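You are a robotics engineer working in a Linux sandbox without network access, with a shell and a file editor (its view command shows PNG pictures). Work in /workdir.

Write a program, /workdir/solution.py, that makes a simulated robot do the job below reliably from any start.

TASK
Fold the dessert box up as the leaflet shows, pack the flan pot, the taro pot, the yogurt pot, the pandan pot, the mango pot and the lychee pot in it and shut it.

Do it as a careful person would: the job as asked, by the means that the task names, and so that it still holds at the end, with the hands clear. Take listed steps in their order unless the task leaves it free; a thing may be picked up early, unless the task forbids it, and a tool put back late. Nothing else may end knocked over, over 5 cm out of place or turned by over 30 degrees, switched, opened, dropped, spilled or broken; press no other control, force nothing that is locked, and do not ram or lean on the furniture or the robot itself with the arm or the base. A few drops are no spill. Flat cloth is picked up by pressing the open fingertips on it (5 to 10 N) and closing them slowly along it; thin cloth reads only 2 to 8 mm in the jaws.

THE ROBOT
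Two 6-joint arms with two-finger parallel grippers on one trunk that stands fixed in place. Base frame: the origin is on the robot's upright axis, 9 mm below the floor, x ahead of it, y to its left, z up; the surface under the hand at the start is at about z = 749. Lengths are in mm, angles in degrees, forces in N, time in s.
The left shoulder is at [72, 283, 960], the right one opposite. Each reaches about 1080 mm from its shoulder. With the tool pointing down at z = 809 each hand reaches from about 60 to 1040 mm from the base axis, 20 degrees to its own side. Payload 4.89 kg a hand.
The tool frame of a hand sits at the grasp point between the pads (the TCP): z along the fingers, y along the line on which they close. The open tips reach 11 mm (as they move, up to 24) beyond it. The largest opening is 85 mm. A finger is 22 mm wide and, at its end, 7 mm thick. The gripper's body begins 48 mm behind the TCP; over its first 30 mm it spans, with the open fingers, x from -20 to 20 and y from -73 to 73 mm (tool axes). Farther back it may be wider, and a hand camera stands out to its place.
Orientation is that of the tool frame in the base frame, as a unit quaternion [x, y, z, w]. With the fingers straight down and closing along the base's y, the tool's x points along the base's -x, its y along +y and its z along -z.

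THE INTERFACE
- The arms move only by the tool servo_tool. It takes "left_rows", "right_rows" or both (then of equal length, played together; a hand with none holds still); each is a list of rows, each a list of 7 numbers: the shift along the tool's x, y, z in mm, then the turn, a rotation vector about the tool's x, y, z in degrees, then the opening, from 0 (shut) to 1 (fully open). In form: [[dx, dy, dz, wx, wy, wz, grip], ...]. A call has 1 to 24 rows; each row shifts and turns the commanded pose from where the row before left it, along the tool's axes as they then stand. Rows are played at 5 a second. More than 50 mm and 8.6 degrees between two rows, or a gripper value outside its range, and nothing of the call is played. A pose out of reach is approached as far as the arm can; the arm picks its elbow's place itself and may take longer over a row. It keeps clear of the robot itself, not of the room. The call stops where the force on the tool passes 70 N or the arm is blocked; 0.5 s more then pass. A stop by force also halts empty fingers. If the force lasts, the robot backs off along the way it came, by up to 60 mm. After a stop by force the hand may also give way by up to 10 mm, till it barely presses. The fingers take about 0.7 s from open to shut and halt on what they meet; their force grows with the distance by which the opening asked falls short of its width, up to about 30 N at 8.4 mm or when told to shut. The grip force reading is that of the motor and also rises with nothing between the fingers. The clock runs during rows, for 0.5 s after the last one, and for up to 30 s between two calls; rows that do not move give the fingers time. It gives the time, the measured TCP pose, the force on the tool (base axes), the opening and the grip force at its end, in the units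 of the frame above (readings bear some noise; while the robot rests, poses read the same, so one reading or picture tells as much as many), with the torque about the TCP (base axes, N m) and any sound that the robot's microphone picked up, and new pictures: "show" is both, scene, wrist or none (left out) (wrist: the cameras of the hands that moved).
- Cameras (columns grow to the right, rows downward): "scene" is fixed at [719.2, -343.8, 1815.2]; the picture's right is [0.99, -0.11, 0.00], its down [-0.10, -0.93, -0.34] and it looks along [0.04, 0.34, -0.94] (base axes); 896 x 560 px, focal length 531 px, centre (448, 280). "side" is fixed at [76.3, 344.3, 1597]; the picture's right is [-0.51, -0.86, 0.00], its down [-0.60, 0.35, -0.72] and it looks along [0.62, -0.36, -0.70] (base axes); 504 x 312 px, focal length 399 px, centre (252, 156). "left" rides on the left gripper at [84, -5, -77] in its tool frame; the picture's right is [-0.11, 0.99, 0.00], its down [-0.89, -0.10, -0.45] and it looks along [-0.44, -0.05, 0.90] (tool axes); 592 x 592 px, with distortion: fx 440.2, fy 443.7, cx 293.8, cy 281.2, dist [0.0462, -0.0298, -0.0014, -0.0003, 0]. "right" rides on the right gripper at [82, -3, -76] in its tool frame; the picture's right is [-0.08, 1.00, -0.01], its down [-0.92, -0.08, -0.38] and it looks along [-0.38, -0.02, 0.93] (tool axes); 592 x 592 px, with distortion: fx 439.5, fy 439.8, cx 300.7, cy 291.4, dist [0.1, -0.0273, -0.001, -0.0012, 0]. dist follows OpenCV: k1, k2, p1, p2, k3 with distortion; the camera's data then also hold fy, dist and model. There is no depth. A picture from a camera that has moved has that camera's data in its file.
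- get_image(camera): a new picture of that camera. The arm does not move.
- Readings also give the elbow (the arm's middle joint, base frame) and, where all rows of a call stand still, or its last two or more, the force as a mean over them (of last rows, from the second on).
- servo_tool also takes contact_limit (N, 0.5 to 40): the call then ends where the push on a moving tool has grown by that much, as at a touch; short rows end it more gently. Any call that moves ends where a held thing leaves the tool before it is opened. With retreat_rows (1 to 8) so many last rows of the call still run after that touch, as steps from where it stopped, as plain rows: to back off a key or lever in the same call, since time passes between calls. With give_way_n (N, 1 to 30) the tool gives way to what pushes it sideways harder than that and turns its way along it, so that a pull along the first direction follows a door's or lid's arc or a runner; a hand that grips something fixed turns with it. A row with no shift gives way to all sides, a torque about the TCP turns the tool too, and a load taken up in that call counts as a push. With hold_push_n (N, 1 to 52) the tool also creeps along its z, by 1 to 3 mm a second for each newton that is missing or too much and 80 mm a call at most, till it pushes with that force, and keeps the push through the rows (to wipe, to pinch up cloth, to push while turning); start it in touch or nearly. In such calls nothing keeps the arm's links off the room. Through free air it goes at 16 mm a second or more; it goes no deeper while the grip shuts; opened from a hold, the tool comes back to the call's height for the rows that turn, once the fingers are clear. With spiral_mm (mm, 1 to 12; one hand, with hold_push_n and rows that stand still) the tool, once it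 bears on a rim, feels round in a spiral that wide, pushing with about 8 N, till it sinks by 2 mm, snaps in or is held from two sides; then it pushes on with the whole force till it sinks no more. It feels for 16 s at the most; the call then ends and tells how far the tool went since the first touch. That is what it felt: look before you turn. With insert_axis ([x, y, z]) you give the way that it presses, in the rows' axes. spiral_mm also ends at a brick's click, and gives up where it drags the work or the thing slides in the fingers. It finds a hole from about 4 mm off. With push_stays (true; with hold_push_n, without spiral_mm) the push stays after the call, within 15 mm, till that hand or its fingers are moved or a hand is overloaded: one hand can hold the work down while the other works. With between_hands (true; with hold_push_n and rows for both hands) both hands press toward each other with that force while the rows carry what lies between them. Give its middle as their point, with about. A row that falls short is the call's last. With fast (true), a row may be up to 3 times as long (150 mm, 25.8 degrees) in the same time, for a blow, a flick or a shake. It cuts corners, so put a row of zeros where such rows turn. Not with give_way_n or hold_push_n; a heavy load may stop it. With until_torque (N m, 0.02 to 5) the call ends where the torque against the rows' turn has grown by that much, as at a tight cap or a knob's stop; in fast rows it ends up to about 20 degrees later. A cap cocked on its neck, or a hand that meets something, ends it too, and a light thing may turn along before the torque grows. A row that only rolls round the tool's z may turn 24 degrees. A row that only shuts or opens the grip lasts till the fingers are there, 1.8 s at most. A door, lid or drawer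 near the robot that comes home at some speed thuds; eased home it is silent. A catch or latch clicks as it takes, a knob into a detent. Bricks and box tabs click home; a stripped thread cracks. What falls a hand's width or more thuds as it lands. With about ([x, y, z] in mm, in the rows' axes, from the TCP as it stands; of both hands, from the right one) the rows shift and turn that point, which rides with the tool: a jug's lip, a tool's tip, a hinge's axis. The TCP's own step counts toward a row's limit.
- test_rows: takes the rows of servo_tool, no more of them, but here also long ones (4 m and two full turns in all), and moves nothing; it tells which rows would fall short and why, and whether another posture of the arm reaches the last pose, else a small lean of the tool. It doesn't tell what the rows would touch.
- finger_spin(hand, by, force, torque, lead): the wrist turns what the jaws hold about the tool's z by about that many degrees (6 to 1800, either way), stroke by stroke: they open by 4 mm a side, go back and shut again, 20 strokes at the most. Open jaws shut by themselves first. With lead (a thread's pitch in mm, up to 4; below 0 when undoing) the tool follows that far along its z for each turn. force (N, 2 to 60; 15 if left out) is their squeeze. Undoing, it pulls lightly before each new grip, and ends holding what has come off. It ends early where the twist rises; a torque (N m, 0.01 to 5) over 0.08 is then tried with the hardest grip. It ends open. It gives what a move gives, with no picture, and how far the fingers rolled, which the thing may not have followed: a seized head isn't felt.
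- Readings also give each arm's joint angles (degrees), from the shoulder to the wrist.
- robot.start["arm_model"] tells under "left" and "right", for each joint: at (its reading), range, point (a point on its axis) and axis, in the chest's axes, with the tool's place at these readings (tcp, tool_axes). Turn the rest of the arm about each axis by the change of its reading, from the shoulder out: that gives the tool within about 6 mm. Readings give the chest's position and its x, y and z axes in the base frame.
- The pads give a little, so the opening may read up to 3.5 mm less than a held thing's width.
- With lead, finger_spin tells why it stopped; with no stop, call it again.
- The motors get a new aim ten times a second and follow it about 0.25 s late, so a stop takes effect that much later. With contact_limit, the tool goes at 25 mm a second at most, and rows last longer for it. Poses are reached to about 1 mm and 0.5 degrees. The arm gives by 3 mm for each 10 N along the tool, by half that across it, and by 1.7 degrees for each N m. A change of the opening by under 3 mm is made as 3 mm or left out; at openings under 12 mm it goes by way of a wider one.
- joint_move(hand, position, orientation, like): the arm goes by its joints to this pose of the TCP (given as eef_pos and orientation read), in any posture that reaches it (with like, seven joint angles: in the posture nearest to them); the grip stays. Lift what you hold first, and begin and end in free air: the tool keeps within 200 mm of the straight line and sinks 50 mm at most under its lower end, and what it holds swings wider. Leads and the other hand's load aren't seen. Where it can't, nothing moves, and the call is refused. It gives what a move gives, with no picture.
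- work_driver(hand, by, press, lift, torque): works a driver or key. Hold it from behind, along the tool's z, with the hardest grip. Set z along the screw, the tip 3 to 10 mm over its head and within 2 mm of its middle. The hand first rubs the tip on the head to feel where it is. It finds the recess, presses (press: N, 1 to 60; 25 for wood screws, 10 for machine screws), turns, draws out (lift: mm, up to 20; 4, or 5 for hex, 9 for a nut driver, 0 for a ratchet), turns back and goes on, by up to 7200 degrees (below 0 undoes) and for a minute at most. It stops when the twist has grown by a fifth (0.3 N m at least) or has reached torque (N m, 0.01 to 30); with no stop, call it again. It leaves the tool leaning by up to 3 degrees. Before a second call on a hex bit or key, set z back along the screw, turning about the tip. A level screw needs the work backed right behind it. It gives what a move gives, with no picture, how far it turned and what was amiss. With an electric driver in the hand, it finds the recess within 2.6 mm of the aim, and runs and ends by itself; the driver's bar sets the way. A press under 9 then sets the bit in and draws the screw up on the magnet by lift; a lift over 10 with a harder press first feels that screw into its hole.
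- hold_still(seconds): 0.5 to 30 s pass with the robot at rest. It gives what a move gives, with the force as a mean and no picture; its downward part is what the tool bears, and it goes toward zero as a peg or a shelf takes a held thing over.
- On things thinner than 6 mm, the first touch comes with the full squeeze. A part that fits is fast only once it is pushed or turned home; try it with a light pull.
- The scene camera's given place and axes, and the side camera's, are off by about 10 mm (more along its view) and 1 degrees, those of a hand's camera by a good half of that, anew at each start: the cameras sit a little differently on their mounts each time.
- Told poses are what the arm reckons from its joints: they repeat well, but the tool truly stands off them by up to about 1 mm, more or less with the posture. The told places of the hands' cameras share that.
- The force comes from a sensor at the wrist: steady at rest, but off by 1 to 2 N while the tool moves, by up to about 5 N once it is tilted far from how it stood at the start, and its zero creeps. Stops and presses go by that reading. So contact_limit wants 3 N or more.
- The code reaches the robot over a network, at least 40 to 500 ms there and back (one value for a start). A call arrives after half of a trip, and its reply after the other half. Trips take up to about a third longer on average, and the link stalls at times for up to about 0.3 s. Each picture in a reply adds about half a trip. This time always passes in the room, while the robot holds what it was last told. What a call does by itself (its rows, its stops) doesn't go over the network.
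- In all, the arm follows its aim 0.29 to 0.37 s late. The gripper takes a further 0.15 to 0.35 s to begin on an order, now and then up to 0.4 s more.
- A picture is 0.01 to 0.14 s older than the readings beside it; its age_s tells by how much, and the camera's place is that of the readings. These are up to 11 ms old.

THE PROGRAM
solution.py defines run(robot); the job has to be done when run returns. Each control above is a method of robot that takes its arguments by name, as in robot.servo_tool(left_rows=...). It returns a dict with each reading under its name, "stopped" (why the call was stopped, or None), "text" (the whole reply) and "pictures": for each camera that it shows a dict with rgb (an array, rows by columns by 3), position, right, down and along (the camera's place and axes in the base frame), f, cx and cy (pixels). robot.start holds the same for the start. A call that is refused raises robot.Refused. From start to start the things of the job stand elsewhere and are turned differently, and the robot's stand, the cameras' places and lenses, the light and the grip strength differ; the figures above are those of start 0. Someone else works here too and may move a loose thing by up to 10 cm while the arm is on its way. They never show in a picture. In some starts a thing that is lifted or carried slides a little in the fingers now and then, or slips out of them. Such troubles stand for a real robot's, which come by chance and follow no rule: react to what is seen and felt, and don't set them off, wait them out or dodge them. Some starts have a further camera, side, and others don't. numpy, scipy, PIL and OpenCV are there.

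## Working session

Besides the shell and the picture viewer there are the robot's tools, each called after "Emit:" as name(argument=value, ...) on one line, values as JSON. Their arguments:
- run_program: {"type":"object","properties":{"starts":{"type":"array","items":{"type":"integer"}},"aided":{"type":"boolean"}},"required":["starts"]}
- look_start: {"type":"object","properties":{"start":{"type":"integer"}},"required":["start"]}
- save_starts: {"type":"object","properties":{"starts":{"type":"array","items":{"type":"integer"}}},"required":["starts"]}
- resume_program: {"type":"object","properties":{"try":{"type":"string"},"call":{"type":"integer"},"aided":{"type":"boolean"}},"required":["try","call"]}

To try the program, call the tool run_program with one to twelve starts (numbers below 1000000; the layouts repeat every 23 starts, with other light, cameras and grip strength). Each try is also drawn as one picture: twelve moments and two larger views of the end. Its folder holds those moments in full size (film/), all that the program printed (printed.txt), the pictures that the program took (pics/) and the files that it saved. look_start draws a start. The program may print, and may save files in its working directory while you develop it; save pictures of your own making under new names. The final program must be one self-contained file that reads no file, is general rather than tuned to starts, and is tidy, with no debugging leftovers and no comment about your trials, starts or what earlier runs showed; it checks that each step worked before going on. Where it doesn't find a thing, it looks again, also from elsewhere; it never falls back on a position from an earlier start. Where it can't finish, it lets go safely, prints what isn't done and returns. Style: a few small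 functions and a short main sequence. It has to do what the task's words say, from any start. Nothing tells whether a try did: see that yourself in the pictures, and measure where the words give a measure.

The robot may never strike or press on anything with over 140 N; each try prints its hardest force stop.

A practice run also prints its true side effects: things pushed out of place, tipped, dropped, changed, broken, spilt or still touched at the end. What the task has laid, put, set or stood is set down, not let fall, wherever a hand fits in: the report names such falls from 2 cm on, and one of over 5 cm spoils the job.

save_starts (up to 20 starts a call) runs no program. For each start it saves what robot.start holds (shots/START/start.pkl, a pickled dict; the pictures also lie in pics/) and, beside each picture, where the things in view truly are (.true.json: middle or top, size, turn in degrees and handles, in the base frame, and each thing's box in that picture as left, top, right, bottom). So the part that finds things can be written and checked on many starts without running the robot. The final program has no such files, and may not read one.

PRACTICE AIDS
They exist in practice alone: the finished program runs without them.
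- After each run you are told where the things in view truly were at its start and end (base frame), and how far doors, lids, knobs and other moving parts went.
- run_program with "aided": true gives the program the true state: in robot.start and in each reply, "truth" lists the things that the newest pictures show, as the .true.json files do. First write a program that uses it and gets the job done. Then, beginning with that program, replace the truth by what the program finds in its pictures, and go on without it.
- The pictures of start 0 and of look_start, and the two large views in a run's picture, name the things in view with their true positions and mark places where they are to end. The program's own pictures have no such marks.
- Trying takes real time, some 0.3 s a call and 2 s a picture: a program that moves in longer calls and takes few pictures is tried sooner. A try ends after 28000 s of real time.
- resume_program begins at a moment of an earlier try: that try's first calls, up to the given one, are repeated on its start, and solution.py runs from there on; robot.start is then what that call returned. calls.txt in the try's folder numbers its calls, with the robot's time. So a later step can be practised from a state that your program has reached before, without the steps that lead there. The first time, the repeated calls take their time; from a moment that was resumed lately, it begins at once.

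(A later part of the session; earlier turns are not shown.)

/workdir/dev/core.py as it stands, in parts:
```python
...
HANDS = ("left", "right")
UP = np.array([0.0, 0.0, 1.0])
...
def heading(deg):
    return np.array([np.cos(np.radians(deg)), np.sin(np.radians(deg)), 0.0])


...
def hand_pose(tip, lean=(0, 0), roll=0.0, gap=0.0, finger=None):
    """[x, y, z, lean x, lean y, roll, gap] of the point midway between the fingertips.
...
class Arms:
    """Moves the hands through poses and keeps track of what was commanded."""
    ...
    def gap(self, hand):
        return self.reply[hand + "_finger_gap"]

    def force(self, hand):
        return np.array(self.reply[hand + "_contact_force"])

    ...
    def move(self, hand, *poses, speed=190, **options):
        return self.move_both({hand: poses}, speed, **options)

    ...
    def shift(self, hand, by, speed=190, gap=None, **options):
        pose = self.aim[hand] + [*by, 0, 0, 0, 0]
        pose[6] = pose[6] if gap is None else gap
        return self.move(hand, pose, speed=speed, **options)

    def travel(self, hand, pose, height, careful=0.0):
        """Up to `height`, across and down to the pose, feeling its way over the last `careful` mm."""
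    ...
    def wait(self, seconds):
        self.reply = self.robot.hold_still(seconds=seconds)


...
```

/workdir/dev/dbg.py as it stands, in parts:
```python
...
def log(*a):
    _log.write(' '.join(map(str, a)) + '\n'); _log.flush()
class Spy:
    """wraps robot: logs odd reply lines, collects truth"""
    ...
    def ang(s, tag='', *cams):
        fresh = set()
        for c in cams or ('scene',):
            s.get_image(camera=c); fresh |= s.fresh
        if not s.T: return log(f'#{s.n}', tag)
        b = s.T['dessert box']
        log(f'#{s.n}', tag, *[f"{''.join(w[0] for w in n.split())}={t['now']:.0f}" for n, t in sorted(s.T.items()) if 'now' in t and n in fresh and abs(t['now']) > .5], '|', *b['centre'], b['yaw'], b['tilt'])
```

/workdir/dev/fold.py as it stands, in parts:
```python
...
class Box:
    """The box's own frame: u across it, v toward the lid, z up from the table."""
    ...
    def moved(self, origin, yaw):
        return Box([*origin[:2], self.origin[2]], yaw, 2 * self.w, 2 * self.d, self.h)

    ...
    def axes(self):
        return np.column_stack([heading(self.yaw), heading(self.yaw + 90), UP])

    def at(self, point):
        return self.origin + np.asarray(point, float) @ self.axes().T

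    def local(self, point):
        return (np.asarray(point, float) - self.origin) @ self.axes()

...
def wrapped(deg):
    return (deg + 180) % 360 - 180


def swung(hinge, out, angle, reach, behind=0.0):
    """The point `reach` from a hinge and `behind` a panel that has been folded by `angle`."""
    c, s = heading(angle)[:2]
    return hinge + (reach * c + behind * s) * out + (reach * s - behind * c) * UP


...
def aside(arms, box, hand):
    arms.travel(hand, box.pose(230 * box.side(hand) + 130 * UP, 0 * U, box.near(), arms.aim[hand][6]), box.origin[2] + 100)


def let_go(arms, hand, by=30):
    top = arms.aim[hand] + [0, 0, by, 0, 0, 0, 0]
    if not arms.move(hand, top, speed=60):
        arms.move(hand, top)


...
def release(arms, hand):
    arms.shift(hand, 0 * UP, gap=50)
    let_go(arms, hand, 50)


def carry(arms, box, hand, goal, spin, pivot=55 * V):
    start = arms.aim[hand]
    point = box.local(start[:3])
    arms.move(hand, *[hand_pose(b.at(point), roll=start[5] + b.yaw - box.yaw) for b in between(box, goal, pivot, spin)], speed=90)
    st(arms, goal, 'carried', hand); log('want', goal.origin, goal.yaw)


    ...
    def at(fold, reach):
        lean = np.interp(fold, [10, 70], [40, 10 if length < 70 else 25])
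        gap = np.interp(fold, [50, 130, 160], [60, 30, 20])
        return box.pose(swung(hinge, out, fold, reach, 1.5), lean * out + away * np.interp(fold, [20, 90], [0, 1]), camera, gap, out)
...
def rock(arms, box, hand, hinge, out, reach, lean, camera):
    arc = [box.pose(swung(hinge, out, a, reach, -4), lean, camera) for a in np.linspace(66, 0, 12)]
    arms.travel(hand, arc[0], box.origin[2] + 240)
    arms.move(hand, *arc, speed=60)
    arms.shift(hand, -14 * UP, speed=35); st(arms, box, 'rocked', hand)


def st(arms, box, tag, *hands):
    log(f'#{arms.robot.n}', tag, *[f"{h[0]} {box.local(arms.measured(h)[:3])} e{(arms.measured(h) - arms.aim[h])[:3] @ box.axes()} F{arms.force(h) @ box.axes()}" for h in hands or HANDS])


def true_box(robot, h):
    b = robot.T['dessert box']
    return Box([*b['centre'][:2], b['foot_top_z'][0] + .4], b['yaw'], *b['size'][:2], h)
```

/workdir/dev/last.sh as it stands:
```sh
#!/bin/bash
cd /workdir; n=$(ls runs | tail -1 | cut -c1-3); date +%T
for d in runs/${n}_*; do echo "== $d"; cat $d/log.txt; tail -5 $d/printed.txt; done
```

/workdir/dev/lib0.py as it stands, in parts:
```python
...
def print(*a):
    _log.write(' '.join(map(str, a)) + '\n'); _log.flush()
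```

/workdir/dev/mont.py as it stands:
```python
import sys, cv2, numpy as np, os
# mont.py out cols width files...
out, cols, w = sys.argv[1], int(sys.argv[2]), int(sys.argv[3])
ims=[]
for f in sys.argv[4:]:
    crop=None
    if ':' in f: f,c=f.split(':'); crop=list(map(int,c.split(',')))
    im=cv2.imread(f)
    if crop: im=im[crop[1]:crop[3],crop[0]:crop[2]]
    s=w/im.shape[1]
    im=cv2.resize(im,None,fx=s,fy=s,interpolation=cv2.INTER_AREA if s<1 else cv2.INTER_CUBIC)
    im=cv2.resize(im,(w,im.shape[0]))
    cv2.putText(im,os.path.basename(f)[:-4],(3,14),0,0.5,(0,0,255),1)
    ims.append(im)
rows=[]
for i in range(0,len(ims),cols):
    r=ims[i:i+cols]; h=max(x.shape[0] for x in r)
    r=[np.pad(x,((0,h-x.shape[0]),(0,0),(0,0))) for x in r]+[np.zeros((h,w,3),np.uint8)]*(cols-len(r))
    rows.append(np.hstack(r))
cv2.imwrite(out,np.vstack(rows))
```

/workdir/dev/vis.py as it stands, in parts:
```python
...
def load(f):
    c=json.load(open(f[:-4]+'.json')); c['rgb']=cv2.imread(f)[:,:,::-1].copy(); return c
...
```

```bash
cd /workdir
python3 - <<'EOF'
import json,glob
for n in range(23):
    T={}
    for f in glob.glob(f'shots/{n}/pics/*.true.json'):
        d=json.load(open(f)); d=d['things'] if isinstance(d,dict) else d
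        for t in d: T[t['name']]=t
    b=T['dessert box']
    import numpy as np
    H=None
    if 'dessert box lid' in T and 'dessert box back wall' in T: H=round(np.linalg.norm(np.subtract(T['dessert box lid']['pivot'],T['dessert box back wall']['pivot'])))
    print(n,b['size'][:2],H,b['centre'][:2],b['yaw'],{tuple(t['size']) for k,t in T.items() if k.endswith('pot')},sorted([tuple(int(x) for x in t['centre'][:2]) for k,t in T.items() if k.endswith('pot')],key=lambda p:p[1]))
print([t for k,t in T.items() if k.endswith('pot')][0]); print([k for k in T if 'box' not in k])
EOF
python3 dev/mont.py tmp/a.png 3 500 shots/0/pics/000_right.png shots/3/pics/000_left.png shots/9/pics/000_right.png
```

```text
0 [212.0, 148.0] 52 [788.0, 56.0] -161.0 {(47.0, 47.0, 24.0)} [(696, -315), (830, -280), (931, -278), (584, 251), (647, 366), (782, 470)]
1 [204.0, 147.0] None [782.0, 123.0] -173.0 {(53.0, 53.0, 23.0)} [(1025, -379), (825, -269), (721, -250), (639, 277), (694, 408), (841, 520)]
2 [212.0, 160.0] None [802.0, 145.0] 179.0 {(45.0, 45.0, 24.0)} [(773, -315), (979, -259), (1027, -151), (597, 230), (635, 329), (817, 434)]
3 [188.0, 161.0] 50 [770.0, -167.0] 149.0 {(50.0, 50.0, 25.0)} [(1018, -624), (722, -590), (612, -479), (987, 59), (793, 104), (817, 231)]
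4 [206.0, 153.0] None [808.0, 219.0] 176.0 {(47.0, 47.0, 25.0)} [(907, -181), (706, -175), (979, -1), (871, 536), (686, 625), (795, 634)]
5 [197.0, 146.0] 58 [745.0, 86.0] -179.0 {(50.0, 50.0, 25.0)} [(782, -376), (1004, -367), (740, -295), (864, 311), (705, 376), (767, 504)]
6 [198.0, 159.0] None [746.0, -188.0] 177.0 {(49.0, 49.0, 25.0)} [(664, -696), (764, -659), (601, -584), (966, -10), (828, 85), (769, 230)]
7 [212.0, 161.0] None [762.0, 18.0] 169.0 {(46.0, 46.0, 23.0)} [(939, -393), (697, -361), (1020, -211), (984, 250), (666, 263), (836, 301)]
8 [205.0, 155.0] 59 [794.0, 6.0] -166.0 {(51.0, 51.0, 23.0)} [(833, -483), (919, -401), (758, -396), (939, 282), (765, 305), (902, 429)]
9 [206.0, 158.0] None [759.0, 36.0] -168.0 {(47.0, 47.0, 22.0)} [(763, -521), (739, -410), (754, -338), (1024, 144), (997, 246), (798, 301)]
10 [199.0, 158.0] 53 [769.0, -149.0] -158.0 {(46.0, 46.0, 24.0)} [(607, -623), (928, -476), (671, -476), (1030, 162), (822, 188), (776, 263)]
11 [197.0, 161.0] None [820.0, 108.0] 159.0 {(46.0, 46.0, 23.0)} [(1013, -443), (819, -362), (1018, -241), (631, 299), (705, 389), (855, 405)]
12 [204.0, 150.0] None [760.0, 3.0] -151.0 {(48.0, 48.0, 25.0)} [(904, -407), (703, -388), (1027, -334), (980, 210), (647, 279), (766, 347)]
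13 [197.0, 156.0] 51 [761.0, -253.0] 144.0 {(50.0, 50.0, 24.0)} [(783, -665), (528, -619), (868, -566), (820, 44), (666, 112), (926, 147)]
14 [209.0, 148.0] 53 [824.0, -179.0] 140.0 {(49.0, 49.0, 26.0)} [(714, -612), (857, -574), (685, -525), (972, 4), (848, 38), (723, 49)]
15 [203.0, 157.0] 53 [829.0, -3.0] 143.0 {(49.0, 49.0, 23.0)} [(717, -452), (911, -429), (763, -323), (649, 320), (852, 356), (775, 369)]
16 [180.0, 160.0] 53 [747.0, -94.0] -161.0 {(46.0, 46.0, 25.0)} [(735, -515), (940, -430), (605, -421), (919, 67), (776, 153), (889, 206)]
17 [207.0, 143.0] None [790.0, 76.0] 161.0 {(51.0, 51.0, 23.0)} [(721, -320), (840, -314), (997, -287), (750, 382), (1067, 394), (922, 417)]
18 [195.0, 154.0] None [782.0, 43.0] -163.0 {(48.0, 48.0, 23.0)} [(977, -420), (664, -397), (702, -296), (918, 249), (914, 380), (749, 408)]
19 [189.0, 159.0] 56 [782.0, 355.0] 141.0 {(48.0, 48.0, 25.0)} [(728, -89), (890, -47), (669, -38), (1046, 450), (729, 632), (836, 660)]
20 [195.0, 143.0] None [790.0, 172.0] -165.0 {(47.0, 47.0, 25.0)} [(820, -285), (940, -260), (836, -203), (681, 445), (752, 487), (885, 589)]
21 [196.0, 149.0] None [777.0, -45.0] -26.0 {(51.0, 51.0, 24.0)} [(790, -419), (610, -355), (885, -342), (927, 326), (818, 340), (777, 454)]
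22 [194.0, 145.0] 54 [775.0, -52.0] 20.0 {(51.0, 51.0, 24.0)} [(778, -434), (978, -373), (648, -214), (961, 237), (716, 369), (909, 387)]
{'name': 'flan pot', 'centre': [716.0, 369.0, 744.0], 'size': [51.0, 51.0, 24.0], 'yaw': -157.0, 'tilt': 0, 'foot_top_z': [733.0, 756.0], 'box': [379, 356, 443, 418]}
['flan pot', 'taro pot', 'yogurt pot', 'pandan pot', 'mango pot', 'lychee pot']
```

View /workdir/tmp/a.png

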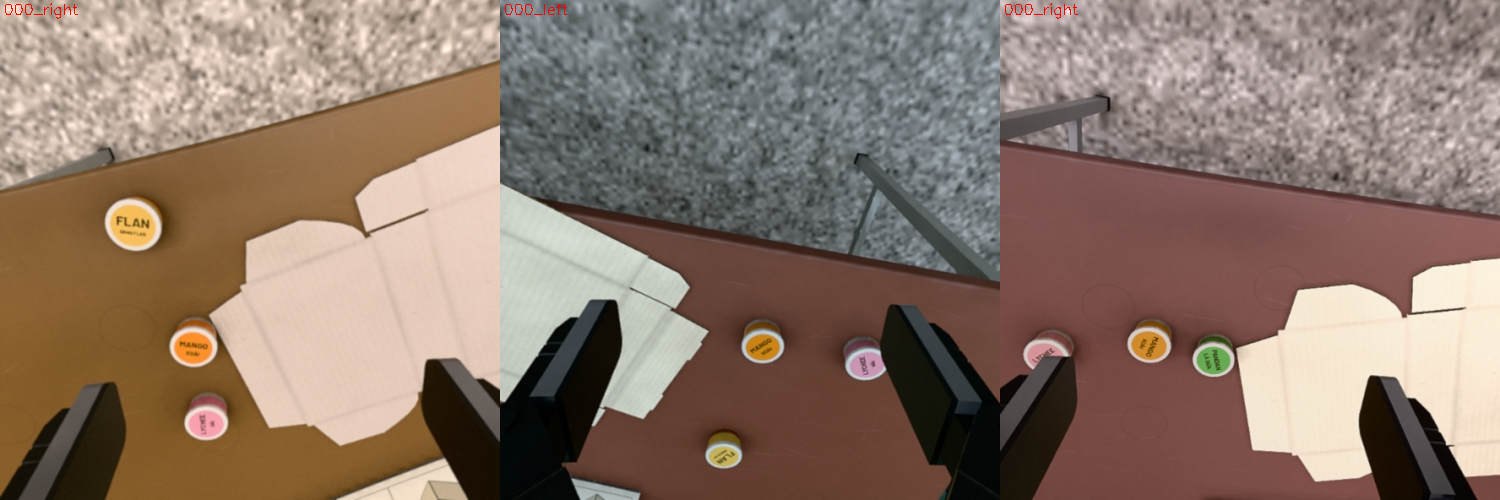

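```bash
cd /workdir && cat > dev/pack.py <<'EOF'


BASES = {"left": np.array([60.0, 420.0, 0]), "right": np.array([60.0, -420.0, 0])}


def bearing(v):
    return np.degrees(np.arctan2(v[1], v[0]))


def within_roll(hand, pose):
    ahead = bearing(pose[:3] - BASES[hand])
    pose = pose.copy()
    pose[5] = ahead + wrapped(pose[5] - ahead)
    return pose


def pot_pose(hand, foot, roll, lean, gap):
    tip = foot + 9 * UP - 11 * np.tan(np.radians(lean)) * heading(roll)
    return within_roll(hand, hand_pose(tip, lean * heading(roll), roll, gap))


def move_pot(arms, box, hand, foot, width, place, roll, lean):
    level = box.origin[2] + 110
    ahead = bearing(foot - BASES[hand])
    down = pot_pose(hand, place, roll, lean, width - 4)
    far = np.linalg.norm((foot - BASES[hand])[:2]) > 780
    take = ahead + 150 * np.sign(down[5] - ahead) if far else roll
    arms.travel(hand, pot_pose(hand, foot, take, lean, width + 22), level, 0); st(arms, box, 'at pot', hand)
    arms.shift(hand, 0 * UP, gap=width - 4); st(arms, box, f'got {arms.gap(hand)} {arms.reply[hand + "_finger_force"]}', hand)
    arms.travel(hand, down + [0, 0, 30, 0, 0, 0, 0], level)
    arms.move(hand, down - [0, 0, 1.5, 0, 0, 0, 0], speed=25, contact_limit=6); st(arms, box, f'put {arms.gap(hand)}', hand)
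    arms.shift(hand, 0 * UP, gap=width + 5); st(arms, box, f'open {arms.gap(hand)}', hand)
    let_go(arms, hand, 60)
EOF
cat > dev/e12.py <<'EOF'


def run(robot):
    robot = Spy(robot); arms = Arms(robot)
    H = 58
    robot.ang('start', 'scene'); box = Box([839, 61.5, 747.4], 99, 197, 146, H); F, L = HANDS
    rock(arms, box, F, box.d * V + 25 * box.side(F), -V, 75, 12 * box.side(F), box.side(F))
    robot.ang('rocked', 'scene')
    let_go(arms, F); robot.ang('let go', 'scene')
    arms.travel(F, within_roll(F, box.pose(box.w * box.side(F) + (box.h - 32) * UP, 0 * U, -V, 60)), box.origin[2] + 100, 42)
    arms.shift(F, 0 * UP, gap=0); st(arms, box, f'grip {arms.gap(F)}', F)
    goal = box.moved(box.at(120 * V), box.yaw)
    carry(arms, box, F, goal, 0); box = goal
    release(arms, F); aside(arms, box, F); robot.ang('carried', 'scene')
    p = 50; back = max(box.d - 17 - p / 2, 28 + 1.5 * p - box.d); front = back - p - 3; out = min(p + 8, box.w - 39)
    pots = {n[:-4]: np.array([*t['centre'][:2], box.origin[2]]) for n, t in robot.T.items() if n.endswith('pot')}
    for hand, name, u, v in ((F, 'lychee', 0, front), (L, 'mango', 0, back), (L, 'pandan', out, back), (L, 'taro', out, front), (F, 'flan', out, front), (F, 'yogurt', out, back)):
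        side = box.side(hand)
        camera = side + (np.sign(v) * V if u else 0)
        place = u * side + v * V + 3 * UP
        move_pot(arms, box, hand, pots[name], p, box.at(place), bearing(-box.axes() @ camera), 25 if u else 0)
        aside(arms, box, hand)
        robot.ang(name, 'scene'); t = robot.T[name + ' pot']; log('   want', place, 'is', box.local(t['centre']), t['tilt'])
    log(*[f"{n} {box.local(t['centre'])}" for n, t in robot.T.items() if n.endswith('pot')])
EOF
cat dev/core.py dev/dbg.py dev/fold.py dev/pack.py dev/e12.py > solution.py
```

```text
(no output)
```

Emit:
resume_program(try="026_start5", call=210, aided=true)

```text
start 5: the program ran to its end; ended at 559 s after 66 calls; force stops 0; side effects: none; picture: runs/027_start5/film.png
truly, at the start (base frame, mm): dessert box middle [745.0, 86.0, 749.0], turned -179.0 degrees; flan pot middle [864.0, 311.0, 759.0], turned 110.0 degrees; dessert box inside top [745.0, 84.0, 750.0], turned -179.0 degrees; taro pot middle [1004.0, -367.0, 759.0], turned 124.0 degrees; yogurt pot middle [767.0, 504.0, 759.0], turned -109.0 degrees; pandan pot middle [782.0, -376.0, 759.0], turned 27.0 degrees; mango pot middle [740.0, -295.0, 759.0], turned -49.0 degrees; lychee pot middle [705.0, 376.0, 759.0], turned 24.0 degrees; dessert box right lid wing middle [631.0, -118.0, 749.0], turned to 0.0 degrees (shut 90.0, open 0.0); dessert box right back ear middle [619.0, -15.0, 749.0], turned to 0.0 degrees (shut 90.0, open 0.0); dessert box right front ear middle [616.0, 184.0, 749.0], turned to -0.0 degrees (shut 90.0, open 0.0); dessert box lid middle [747.0, -113.0, 749.0], turned to -0.0 degrees (shut 90.0, open 0.0); dessert box lid flap middle [748.0, -205.0, 749.0],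 turned to 0.0 degrees (shut 90.0, open 0.0); dessert box right side middle [617.0, 85.0, 749.0], turned to -0.0 degrees (shut 90.0, open 0.0); dessert box back wall middle [746.0, -16.0, 749.0], turned to -0.0 degrees (shut 90.0, open 0.0); dessert box inner wall middle [743.0, 252.0, 749.0], turned to -0.0 degrees (shut 90.0, open 0.0)
truly, at the end (base frame, mm): dessert box middle [724.0, 44.0, 749.0], turned 99.0 degrees; flan pot middle [735.0, 104.0, 762.0], turned 140.0 degrees; dessert box inside top [723.0, 43.0, 750.0], turned 99.0 degrees; taro pot middle [752.0, -12.0, 762.0], turned 115.0 degrees; yogurt pot middle [823.0, 505.0, 759.0], turned -109.0 degrees; pandan pot middle [698.0, -20.0, 762.0], turned 26.0 degrees; mango pot middle [690.0, 38.0, 762.0], turned -47.0 degrees; lychee pot middle [749.0, 46.0, 762.0], turned 21.0 degrees; dessert box right side middle [708.0, 141.0, 778.0], turned to 90.0 degrees (shut 90.0, open 0.0); dessert box left side middle [740.0, -54.0, 778.0], turned to 89.9 degrees (shut 90.0, open 0.0); dessert box right back ear middle [642.0, 100.0, 777.0], turned to 85.5 degrees (shut 90.0, open 0.0); dessert box left back ear middle [664.0, -36.0, 777.0], turned to 85.3 degrees (shut 90.0, open 0.0); dessert box right lid wing middle [540.0, 108.0, 835.0], turned to 93.8 degrees (shut 90.0, open 0.0); dessert box left lid wing middle [569.0, -74.0, 835.0], turned to 98.2 degrees (shut 90.0, open 0.0); dessert box wall top middle [793.0, 55.0, 806.0], turned to 87.4 degrees (shut 90.0, open 0.0); dessert box inner wall middle [790.0, 54.0, 778.0], turned to 91.8 degrees (shut 90.0, open 0.0)
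truly, parts that move: dessert box right lid wing turns from 90 (shut) to 0 (open) degrees: 0 at the start, 0 to 93.8 on the way, 93.8 at the end; dessert box right back ear turns from 90 (shut) to 0 (open) degrees: 0 at the start, 0 to 85.5 on the way, 85.5 at the end; dessert box right front ear turns from 90 (shut) to 0 (open) degrees: -0 at the start, -0 to -0 on the way, -0 at the end; dessert box lid turns from 90 (shut) to 0 (open) degrees: -0 at the start, -0.3 to -0 on the way, -0.3 at the end; dessert box lid flap turns from 90 (shut) to 0 (open) degrees: 0 at the start, 0 to 172 on the way, 101.8 at the end; dessert box right side turns from 90 (shut) to 0 (open) degrees: -0 at the start, -0 to 90 on the way, 90 at the end; dessert box back wall turns from 90 (shut) to 0 (open) degrees: -0 at the start, -0 to 32.4 on the way, 31.9 at the end; dessert box inner wall turns from 90 (shut) to 0 (open) degrees: -0 at the start, -0 to 91.8 on the way, 91.8 at the end
```

```bash
cd /workdir && dev/last.sh
```

```text
05:06:01
== runs/027_start5
#1 start bw=31 lbe=85 llw=98 lf=102 rbe=85 rlw=94 rs=90 | 829.0 60.0 786.0 99.0 31
#4 rocked l [25.7 -2.9  4.7] e[ 0.7 -0.9 14.7] F[ 3.   8.1 25.7]
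#5 rocked bw=32 fw=90 iw=92 lbe=85 ls=90 rbe=86 rs=90 wt=87 | 840.0 61.0 749.0 99.0 0
#7 let go bw=32 fw=90 iw=92 lbe=85 ls=90 rbe=86 rs=90 wt=87 | 840.0 61.0 749.0 99.0 0
#10 grip 2.7 l [99.1 -0.7 26.8] e[ 0.6 -0.7  0.8] F[0.3 0.4 2.3]
#11 carried l [98.9 -0.8 26.3] e[ 0.4 -0.8  0.3] F[-0.2 -0.5  0. ]
want [720.5  42.7 747.4] 99
#16 carried fw=90 iw=92 lbe=85 ls=90 rbe=86 rlw=94 rs=90 wt=87 | 722.0 43.0 749.0 99.0 0
#17 at pot l [332.2 -37.3  10.5] e[ 0.6 -0.5  1.5] F[-0.2 -0.3  0.1]
#18 got 47.9 6.7 l [332.2 -37.2   9.9] e[ 0.6 -0.4  0.9] F[-0.3 -0.2 -0.1]
#20 put 47.9 l [  0.6 -23.2  18.5] e[0. 0. 0.] F[-0.6  0.3  0.8]
#21 open 55.1 l [  0.5 -23.5  19.4] e[-0.  -0.3  0.9] F[0.3 1.2 2.8]
#24 lychee fw=90 iw=92 lbe=85 ls=90 rbe=86 rlw=94 rs=90 wt=87 | 724.0 44.0 749.0 99.0 0
   want [  0. -22.   3.] is [  0.5 -23.9  14.6] 0
#25 at pot r [-336.2   34.7    9.7] e[0.5 1.1 0.7] F[ 0.2 -0.3  0.7]
#26 got 47.5 5.4 r [-335.9   34.5    9.6] e[0.8 1.  0.6] F[-0.  -0.2 -0.2]
#28 put 47.9 r [ 1.  31.3 21. ] e[0. 0. 0.] F[-0.4 -0.1  2.4]
#29 open 55.1 r [ 0.8 31.5 21.2] e[-0.2  0.2  0.2] F[-0.7  0.1  2.1]
#32 mango iw=92 lbe=85 llw=98 ls=90 rbe=86 rlw=94 rs=90 wt=87 | 724.0 44.0 749.0 99.0 0
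   want [ 0. 31.  3.] is [ 0.1 30.8 14.6] 0
#33 at pot r [-428.1    9.    10.3] e[-1.3  0.6  1.3] F[0.2 1.1 0.9]
#34 got 47.9 7.8 r [-427.9    8.    10.1] e[-1.1 -0.4  1.1] F[0.8 0.7 0.7]
#36 put 47.9 r [-62.5  35.   13. ] e[0. 0. 0.] F[0.7 0.7 1.3]
#37 open 55.1 r [-62.8  35.3  13.4] e[-0.3  0.3  0.4] F[0.9 0.7 0.7]
#40 pandan iw=92 lbe=85 llw=98 ls=90 rbe=86 rlw=94 rs=90 wt=87 | 724.0 44.0 749.0 99.0 0
   want [-58.  31.   3.] is [-58.8  30.   14.6] 0
#42 at pot r [-452.4 -220.1    7.9] e[-0.4 -0.  -1.1] F[-0.4 -1.9  0.3]
#43 got 47.9 7.8 r [-452.5 -219.7    7.7] e[-0.4  0.4 -1.3] F[-0.6 -1.8  0. ]
#45 put 47.9 r [-62.  -25.6  10.4] e[-0.3  0.1 -0.1] F[-0.5 -1.6  0.9]
#46 open 55.1 r [-61.9 -25.7  10.6] e[-0.3 -0.   0.1] F[-0.3 -1.4  1. ]
#49 taro iw=92 lbe=85 llw=98 ls=90 rbe=86 rlw=94 rs=90 wt=87 | 724.0 44.0 749.0 99.0 0
   want [-58. -22.   3.] is [-59.  -22.6  14.6] 0
#51 at pot l [ 243.8 -188.8    8.9] e[ 0.1 -0.1 -0.1] F[-0.9 -0.1  0.1]
#52 got 49.0 17.6 l [ 244.2 -187.9    8.3] e[ 0.5  0.8 -0.7] F[-0.5 -0.2 -0.5]
#54 put 49.0 l [ 61.7 -25.9  11.5] e[ 0.1 -0.2  1. ] F[-0.7 -1.1  2.1]
#55 open 54.7 l [ 61.3 -25.4  10.9] e[-0.3  0.2  0.4] F[-1.1 -0.4  0.6]
#58 flan iw=92 lbe=85 llw=98 ls=90 rbe=86 rlw=94 rs=90 wt=87 | 724.0 44.0 749.0 99.0 0
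   want [ 58. -22.   3.] is [ 58.6 -22.   14.6] 0
#59 at pot l [ 452.6 -114.     8.7] e[ 0.7  0.5 -0.3] F[ 0.6 -0.5  1. ]
#60 got 46.0 0.0 l [ 451.8 -113.6    8.3] e[-0.1  0.8 -0.7] F[ 0.5 -0.5  0.4]
#62 put 46.0 l [60.5 34.  11.4] e[-1.1 -0.7  0.9] F[ 0.6 -1.   1. ]
#63 open 54.7 l [60.5 34.2 10.9] e[-1.1 -0.4  0.4] F[ 0.2 -0.6  1.4]
#66 yogurt iw=92 lbe=85 llw=98 ls=90 rbe=86 rlw=94 rs=90 wt=87 | 724.0 44.0 749.0 99.0 0
   want [58. 31.  3.] is [ 440.5 -173.6   11.6] 0
flan pot [ 58.2 -23.9  14.6] taro pot [-59.  -22.6  14.6] yogurt pot [ 440.5 -173.6   11.6] pandan pot [-58.4  32.   14.6] mango pot [ 0.1 30.8 14.6] lychee pot [ -1.2 -28.7  14.6]
```

```bash
cd /workdir && cat > dev/e13.py <<'EOF'


def run(robot):
    robot = Spy(robot); arms = Arms(robot)
    H = 58
    robot.ang('start', 'scene'); box = true_box(robot, H); F, L = HANDS
    p = 50; back = 31; out = 58
    pots = {n[:-4]: np.array([*t['centre'][:2], box.origin[2]]) for n, t in robot.T.items() if n.endswith('pot')}
    side = box.side(F)
    move_pot(arms, box, F, pots['yogurt'], p, box.at(out * side + back * V + 3 * UP), bearing(-box.axes() @ (side + V)), 25)
    arms.travel(F, box.pose((box.w - 30) * side - (box.d - 3.5) * V + 37 * UP, 30 * side, side, 36), box.origin[2] + 110, 30)
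    arms.shift(F, 0 * UP, gap=0); st(arms, box, f'grip {arms.gap(F)}', F)
    lid = 2 * box.d - 10
    foot = box.d * V + 15 * box.side(L) + 1.5 * UP
    top = foot + box.h * UP
    def at(a):
        lean = np.interp(a, [45, 90, 180], [45, 30, 0])
        point = swung(foot, V, a, box.h + lid - 18, 1.5) if a < 90 else swung(top, V, a, lid - 18, 1.5)
        return box.pose(swung(point, V, -lean, 11), lean * V, V)
    arms.travel(L, at(20) + [*box.axes() @ V * 45, 0, 0, 0, 0], box.origin[2] + 200)
    arms.move(L, *[at(a) for a in range(20, 91, 7)], speed=90); st(arms, box, '90'); robot.ang('90', 'scene')
    for a in (125, 140, 150, 160, 165, 170, 175, 180, 183, 186):
        arms.move(L, at(a - 5), at(a), speed=60 if a < 155 else 25) if a > 125 else arms.move(L, at(100), at(110), at(120), at(125), speed=60)
        st(arms, box, a); robot.ang(a, 'scene', L)
        if a == 125:
            arms.shift(F, 0 * UP, gap=30); arms.shift(F, 40 * UP + 25 * box.axes() @ side, speed=60); arms.shift(F, 120 * box.axes() @ side); robot.ang('F off', 'scene')
        if arms.force(L)[2] > 20: break
    arms.wait(3)
    let_go(arms, L, 60); robot.ang('let go', 'scene', L)
    arms.wait(5); robot.ang('later', 'scene', L)
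EOF
cat dev/core.py dev/dbg.py dev/fold.py dev/pack.py dev/e13.py > solution.py
```

```text
(no output)
```

Emit:
resume_program(try="027_start5", call=276, aided=true)

```text
start 5: the program ran to its end; ended at 625 s after 54 calls; force stops 0; side effects: flan box lid is still touched; picture: runs/028_start5/film.png
truly, at the start (base frame, mm): dessert box middle [745.0, 86.0, 749.0], turned -179.0 degrees; flan pot middle [864.0, 311.0, 759.0], turned 110.0 degrees; dessert box inside top [745.0, 84.0, 750.0], turned -179.0 degrees; taro pot middle [1004.0, -367.0, 759.0], turned 124.0 degrees; yogurt pot middle [767.0, 504.0, 759.0], turned -109.0 degrees; pandan pot middle [782.0, -376.0, 759.0], turned 27.0 degrees; mango pot middle [740.0, -295.0, 759.0], turned -49.0 degrees; lychee pot middle [705.0, 376.0, 759.0], turned 24.0 degrees; dessert box right lid wing middle [631.0, -118.0, 749.0], turned to 0.0 degrees (shut 90.0, open 0.0); dessert box right back ear middle [619.0, -15.0, 749.0], turned to 0.0 degrees (shut 90.0, open 0.0); dessert box right front ear middle [616.0, 184.0, 749.0], turned to -0.0 degrees (shut 90.0, open 0.0); dessert box lid middle [747.0, -113.0, 749.0], turned to -0.0 degrees (shut 90.0, open 0.0); dessert box lid flap middle [748.0, -205.0, 749.0], turned to 0.0 degrees (shut 90.0, open 0.0); dessert box right side middle [617.0, 85.0, 749.0], turned to -0.0 degrees (shut 90.0, open 0.0); dessert box back wall middle [746.0, -16.0, 749.0], turned to -0.0 degrees (shut 90.0, open 0.0); dessert box inner wall middle [743.0, 252.0, 749.0], turned to -0.0 degrees (shut 90.0, open 0.0)
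truly, at the end (base frame, mm): dessert box middle [727.0, 44.0, 749.0], turned 100.0 degrees; dessert box inside top [725.0, 44.0, 750.0], turned 100.0 degrees; taro pot middle [755.0, -11.0, 762.0], turned 116.0 degrees; pandan pot middle [702.0, -20.0, 762.0], turned 26.0 degrees; mango pot middle [693.0, 38.0, 762.0], turned -47.0 degrees; dessert box lid flap middle [779.0, 53.0, 835.0], turned to 101.5 degrees (shut 90.0, open 0.0); dessert box lid middle [713.0, 41.0, 832.0], turned to 71.7 degrees (shut 90.0, open 0.0); dessert box wall top middle [796.0, 56.0, 806.0], turned to 86.3 degrees (shut 90.0, open 0.0); dessert box left lid wing middle [739.0, -46.0, 814.0], turned to 98.0 degrees (shut 90.0, open 0.0); dessert box inner wall middle [792.0, 55.0, 778.0], turned to 93.0 degrees (shut 90.0, open 0.0); dessert box right lid wing middle [708.0, 135.0, 813.0], turned to 93.7 degrees (shut 90.0, open 0.0); dessert box left side middle [744.0, -53.0, 778.0], turned to 89.9 degrees (shut 90.0, open 0.0); dessert box back wall middle [653.0, 31.0, 778.0], turned to 85.7 degrees (shut 90.0, open 0.0); dessert box left back ear middle [670.0, -36.0, 777.0], turned to 89.4 degrees (shut 90.0, open 0.0); dessert box right side middle [710.0, 141.0, 778.0], turned to 90.0 degrees (shut 90.0, open 0.0); dessert box right back ear middle [646.0, 100.0, 777.0], turned to 89.4 degrees (shut 90.0, open 0.0)
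truly, parts that move: dessert box right lid wing turns from 90 (shut) to 0 (open) degrees: 0 at the start, 0 to 93.8 on the way, 93.7 at the end; dessert box right back ear turns from 90 (shut) to 0 (open) degrees: 0 at the start, 0 to 90 on the way, 89.4 at the end; dessert box right front ear turns from 90 (shut) to 0 (open) degrees: -0 at the start, -0 to -0 on the way, -0 at the end; dessert box lid turns from 90 (shut) to 0 (open) degrees: -0 at the start, -0.4 to 93 on the way, 71.7 at the end; dessert box lid flap turns from 90 (shut) to 0 (open) degrees: 0 at the start, 0 to 102.3 on the way, 101.5 at the end; dessert box right side turns from 90 (shut) to 0 (open) degrees: -0 at the start, -0 to 90 on the way, 90 at the end; dessert box back wall turns from 90 (shut) to 0 (open) degrees: -0 at the start, -0 to 90.4 on the way, 85.7 at the end; dessert box inner wall turns from 90 (shut) to 0 (open) degrees: -0 at the start, -0 to 93.2 on the way, 93 at the end
```

```bash
cd /workdir && dev/last.sh
```

```text
05:12:43
== runs/028_start5
#1 start iw=92 lbe=85 llw=98 ls=90 rbe=86 rlw=94 rs=90 wt=87 | 724.0 44.0 749.0 99.0 0
#2 at pot l [ 443.  -165.9    9. ] e[-0.4  0.3 -0. ] F[ 0.7 -0.7  1.1]
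#3 got 47.9 5.5 l [ 443.5 -165.6    8.5] e[ 0.   0.6 -0.5] F[ 0.6 -0.1  0.7]
#5 put 47.9 l [61.8 34.  11.2] e[ 0.2 -0.6  0.7] F[ 1.  -0.1  3.9]
#6 open 55.5 l [62.1 34.4  9.8] e[ 0.5 -0.2 -0.7] F[ 0.2 -0.3  0.9]
#10 grip 9.5 l [ 68.9 -69.8  36.9] e[ 0.4 -0.3 -0.1] F[ 1.1  1.6 -1. ]
#12 90 l [ 68.9 -69.9  36.7] e[ 0.4 -0.4 -0.3] F[1.4 2.2 1.4] r [-15.3  83.6 173.1] e[-0.3 -0.4  1.1] F[-0.7 -1.3  0.6]
#13 90 fw=90 iw=93 llw=98 l=6 lf=102 rlw=94 rs=90 wt=87 | 724.0 44.0 749.0 99.0 0
#14 125 l [ 69.  -70.   36.8] e[ 0.5 -0.5 -0.2] F[ 1.1  1.1 -0.9] r [-15.7  16.1 155. ] e[-0.7 -0.9  1.4] F[-0.6 -0.8  1.2]
#16 125 bw=90 iw=93 lbe=90 llw=98 ls=90 l=34 lf=102 rbe=90 rlw=94 rs=90 wt=87 | 724.0 44.0 749.0 99.0 0
#20 F off bw=90 iw=93 lbe=90 llw=98 ls=90 l=34 lf=102 rbe=90 rlw=94 rs=90 wt=86 | 725.0 44.0 749.0 99.0 0
#21 140 l [213.1 -69.8  76.8] e[-0.4 -0.3 -0.2] F[ 0.3  1.5 -1.2] r [-15.3  -5.6 135.4] e[-0.3  0.1  1.5] F[-0.4 -0.4  1.9]
#23 140 bw=90 fw=90 iw=93 lbe=90 llw=98 ls=90 l=48 lf=102 rlw=94 rs=90 wt=86 | 726.0 44.0 749.0 100.0 0
#24 150 l [213.1 -69.8  76.7] e[-0.4 -0.3 -0.3] F[ 0.7  1.  -1.4] r [-15.1 -17.8 119. ] e[-0.1 -0.2  1.1] F[-0.4 -0.7  1.8]
#26 150 bw=90 fw=90 iw=93 lbe=90 llw=98 ls=90 l=58 lf=102 rlw=94 rs=90 wt=86 | 727.0 44.0 749.0 100.0 0
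#27 160 l [213.1 -69.8  76.8] e[-0.4 -0.3 -0.2] F[ 0.3  1.3 -1.7] r [-15.  -27.  101.5] e[ 0.  -0.6  1.5] F[-0.2 -0.1  1.1]
#29 160 bw=90 iw=93 lbe=90 llw=98 ls=90 l=68 lf=102 rbe=90 rlw=94 rs=90 wt=86 | 727.0 44.0 749.0 100.0 0
#30 165 l [213.1 -69.8  76.8] e[-0.4 -0.3 -0.2] F[ 0.5  1.1 -1.6] r [-15.1 -30.   91.6] e[-0.1 -0.4  1. ] F[-0.5  0.8  1.2]
#32 165 bw=90 iw=93 lbe=90 llw=98 ls=90 l=73 lf=102 rbe=90 rlw=94 rs=90 wt=86 | 727.0 44.0 749.0 100.0 0
#33 170 l [213.1 -69.7  76.8] e[-0.4 -0.2 -0.2] F[ 0.8  1.1 -1.5] r [-14.8 -32.5  82.3] e[ 0.2 -0.6  1.5] F[-0.2 -0.1  1.1]
#35 170 bw=90 lbe=90 llw=98 ls=90 l=78 lf=102 rbe=90 rlw=94 rs=90 wt=86 | 727.0 44.0 749.0 100.0 0
#36 175 l [213.1 -69.8  76.7] e[-0.4 -0.3 -0.3] F[ 0.5  1.3 -1.5] r [-14.6 -34.1  72.2] e[ 0.4 -0.6  1.2] F[-0.3  0.2  1.3]
#38 175 bw=90 lbe=90 llw=98 ls=90 l=83 lf=102 rbe=90 rlw=94 rs=90 wt=86 | 727.0 44.0 749.0 100.0 0
#39 180 l [213.2 -69.7  76.8] e[-0.3 -0.2 -0.2] F[ 0.7  1.2 -1.4] r [-14.9 -34.6  62.2] e[ 0.1 -0.6  1.2] F[0.4 0.1 1.1]
#41 180 bw=90 fw=90 iw=93 lbe=90 llw=98 ls=90 l=88 lf=101 rbe=90 rlw=94 rs=90 wt=86 | 727.0 44.0 749.0 100.0 0
#42 183 l [213.1 -69.8  76.7] e[-0.4 -0.3 -0.3] F[ 1.2  1.4 -1.3] r [-15.  -34.5  56.5] e[-0.  -0.6  1.7] F[-0.8 -0.2  1.5]
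#44 183 bw=90 fw=90 iw=93 lbe=90 llw=98 ls=90 l=92 lf=101 rlw=94 rs=90 wt=86 | 727.0 44.0 749.0 100.0 0
#45 186 l [213.1 -69.6  76.9] e[-0.4 -0.1 -0.1] F[ 0.8  1.1 -1.3] r [-15.1 -34.8  53.8] e[-0.1 -1.3  5.1] F[-0.8  0.5  7.9]
#47 186 bw=90 fw=90 iw=93 lbe=90 llw=98 ls=90 l=93 lf=102 rlw=94 rs=90 wt=86 | 727.0 44.0 749.0 100.0 0
#51 let go bw=86 fw=90 iw=93 lbe=89 llw=98 ls=90 l=72 lf=102 rbe=89 rlw=94 rs=90 wt=86 | 727.0 44.0 749.0 100.0 0
#54 later bw=86 iw=93 lbe=89 llw=98 ls=90 l=72 lf=102 rbe=89 rlw=94 rs=90 wt=86 | 727.0 44.0 749.0 100.0 0
```

```bash
cd /workdir
ls tmp | head -50; sed -n 277,332p runs/028_start5/calls.txt | tr '\n' ';'
```

```text
a.png
leaf.png
m0.png
m1.png
277 558.8 s get_image;278 562.0 s servo_tool;279 563.6 s servo_tool;280 567.8 s servo_tool;281 570.0 s servo_tool;282 571.6 s servo_tool;283 573.3 s servo_tool;284 577.1 s servo_tool;285 579.0 s servo_tool;286 580.6 s servo_tool;287 584.6 s servo_tool;288 590.0 s servo_tool;289 590.1 s get_image;290 592.4 s servo_tool;291 592.5 s get_image;292 592.6 s get_image;293 594.1 s servo_tool;294 595.7 s servo_tool;295 597.3 s servo_tool;296 597.4 s get_image;297 598.9 s servo_tool;298 599.0 s get_image;299 599.1 s get_image;300 600.4 s servo_tool;301 600.5 s get_image;302 600.7 s get_image;303 602.3 s servo_tool;304 602.4 s get_image;305 602.6 s get_image;306 604.0 s servo_tool;307 604.1 s get_image;308 604.3 s get_image;309 605.7 s servo_tool;310 605.8 s get_image;311 606.0 s get_image;312 607.5 s servo_tool;313 607.6 s get_image;314 607.7 s get_image;315 609.2 s servo_tool;316 609.3 s get_image;317 609.5 s get_image;318 611.1 s servo_tool;319 611.3 s get_image;320 611.4 s get_image;321 613.1 s servo_tool;322 613.2 s get_image;323 613.4 s get_image;324 617.0 s hold_still;325 618.8 s servo_tool;326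 618.9 s get_image;327 619.1 s get_image;328 624.8 s hold_still;329 625.1 s get_image;330 625.3 s get_image;
```

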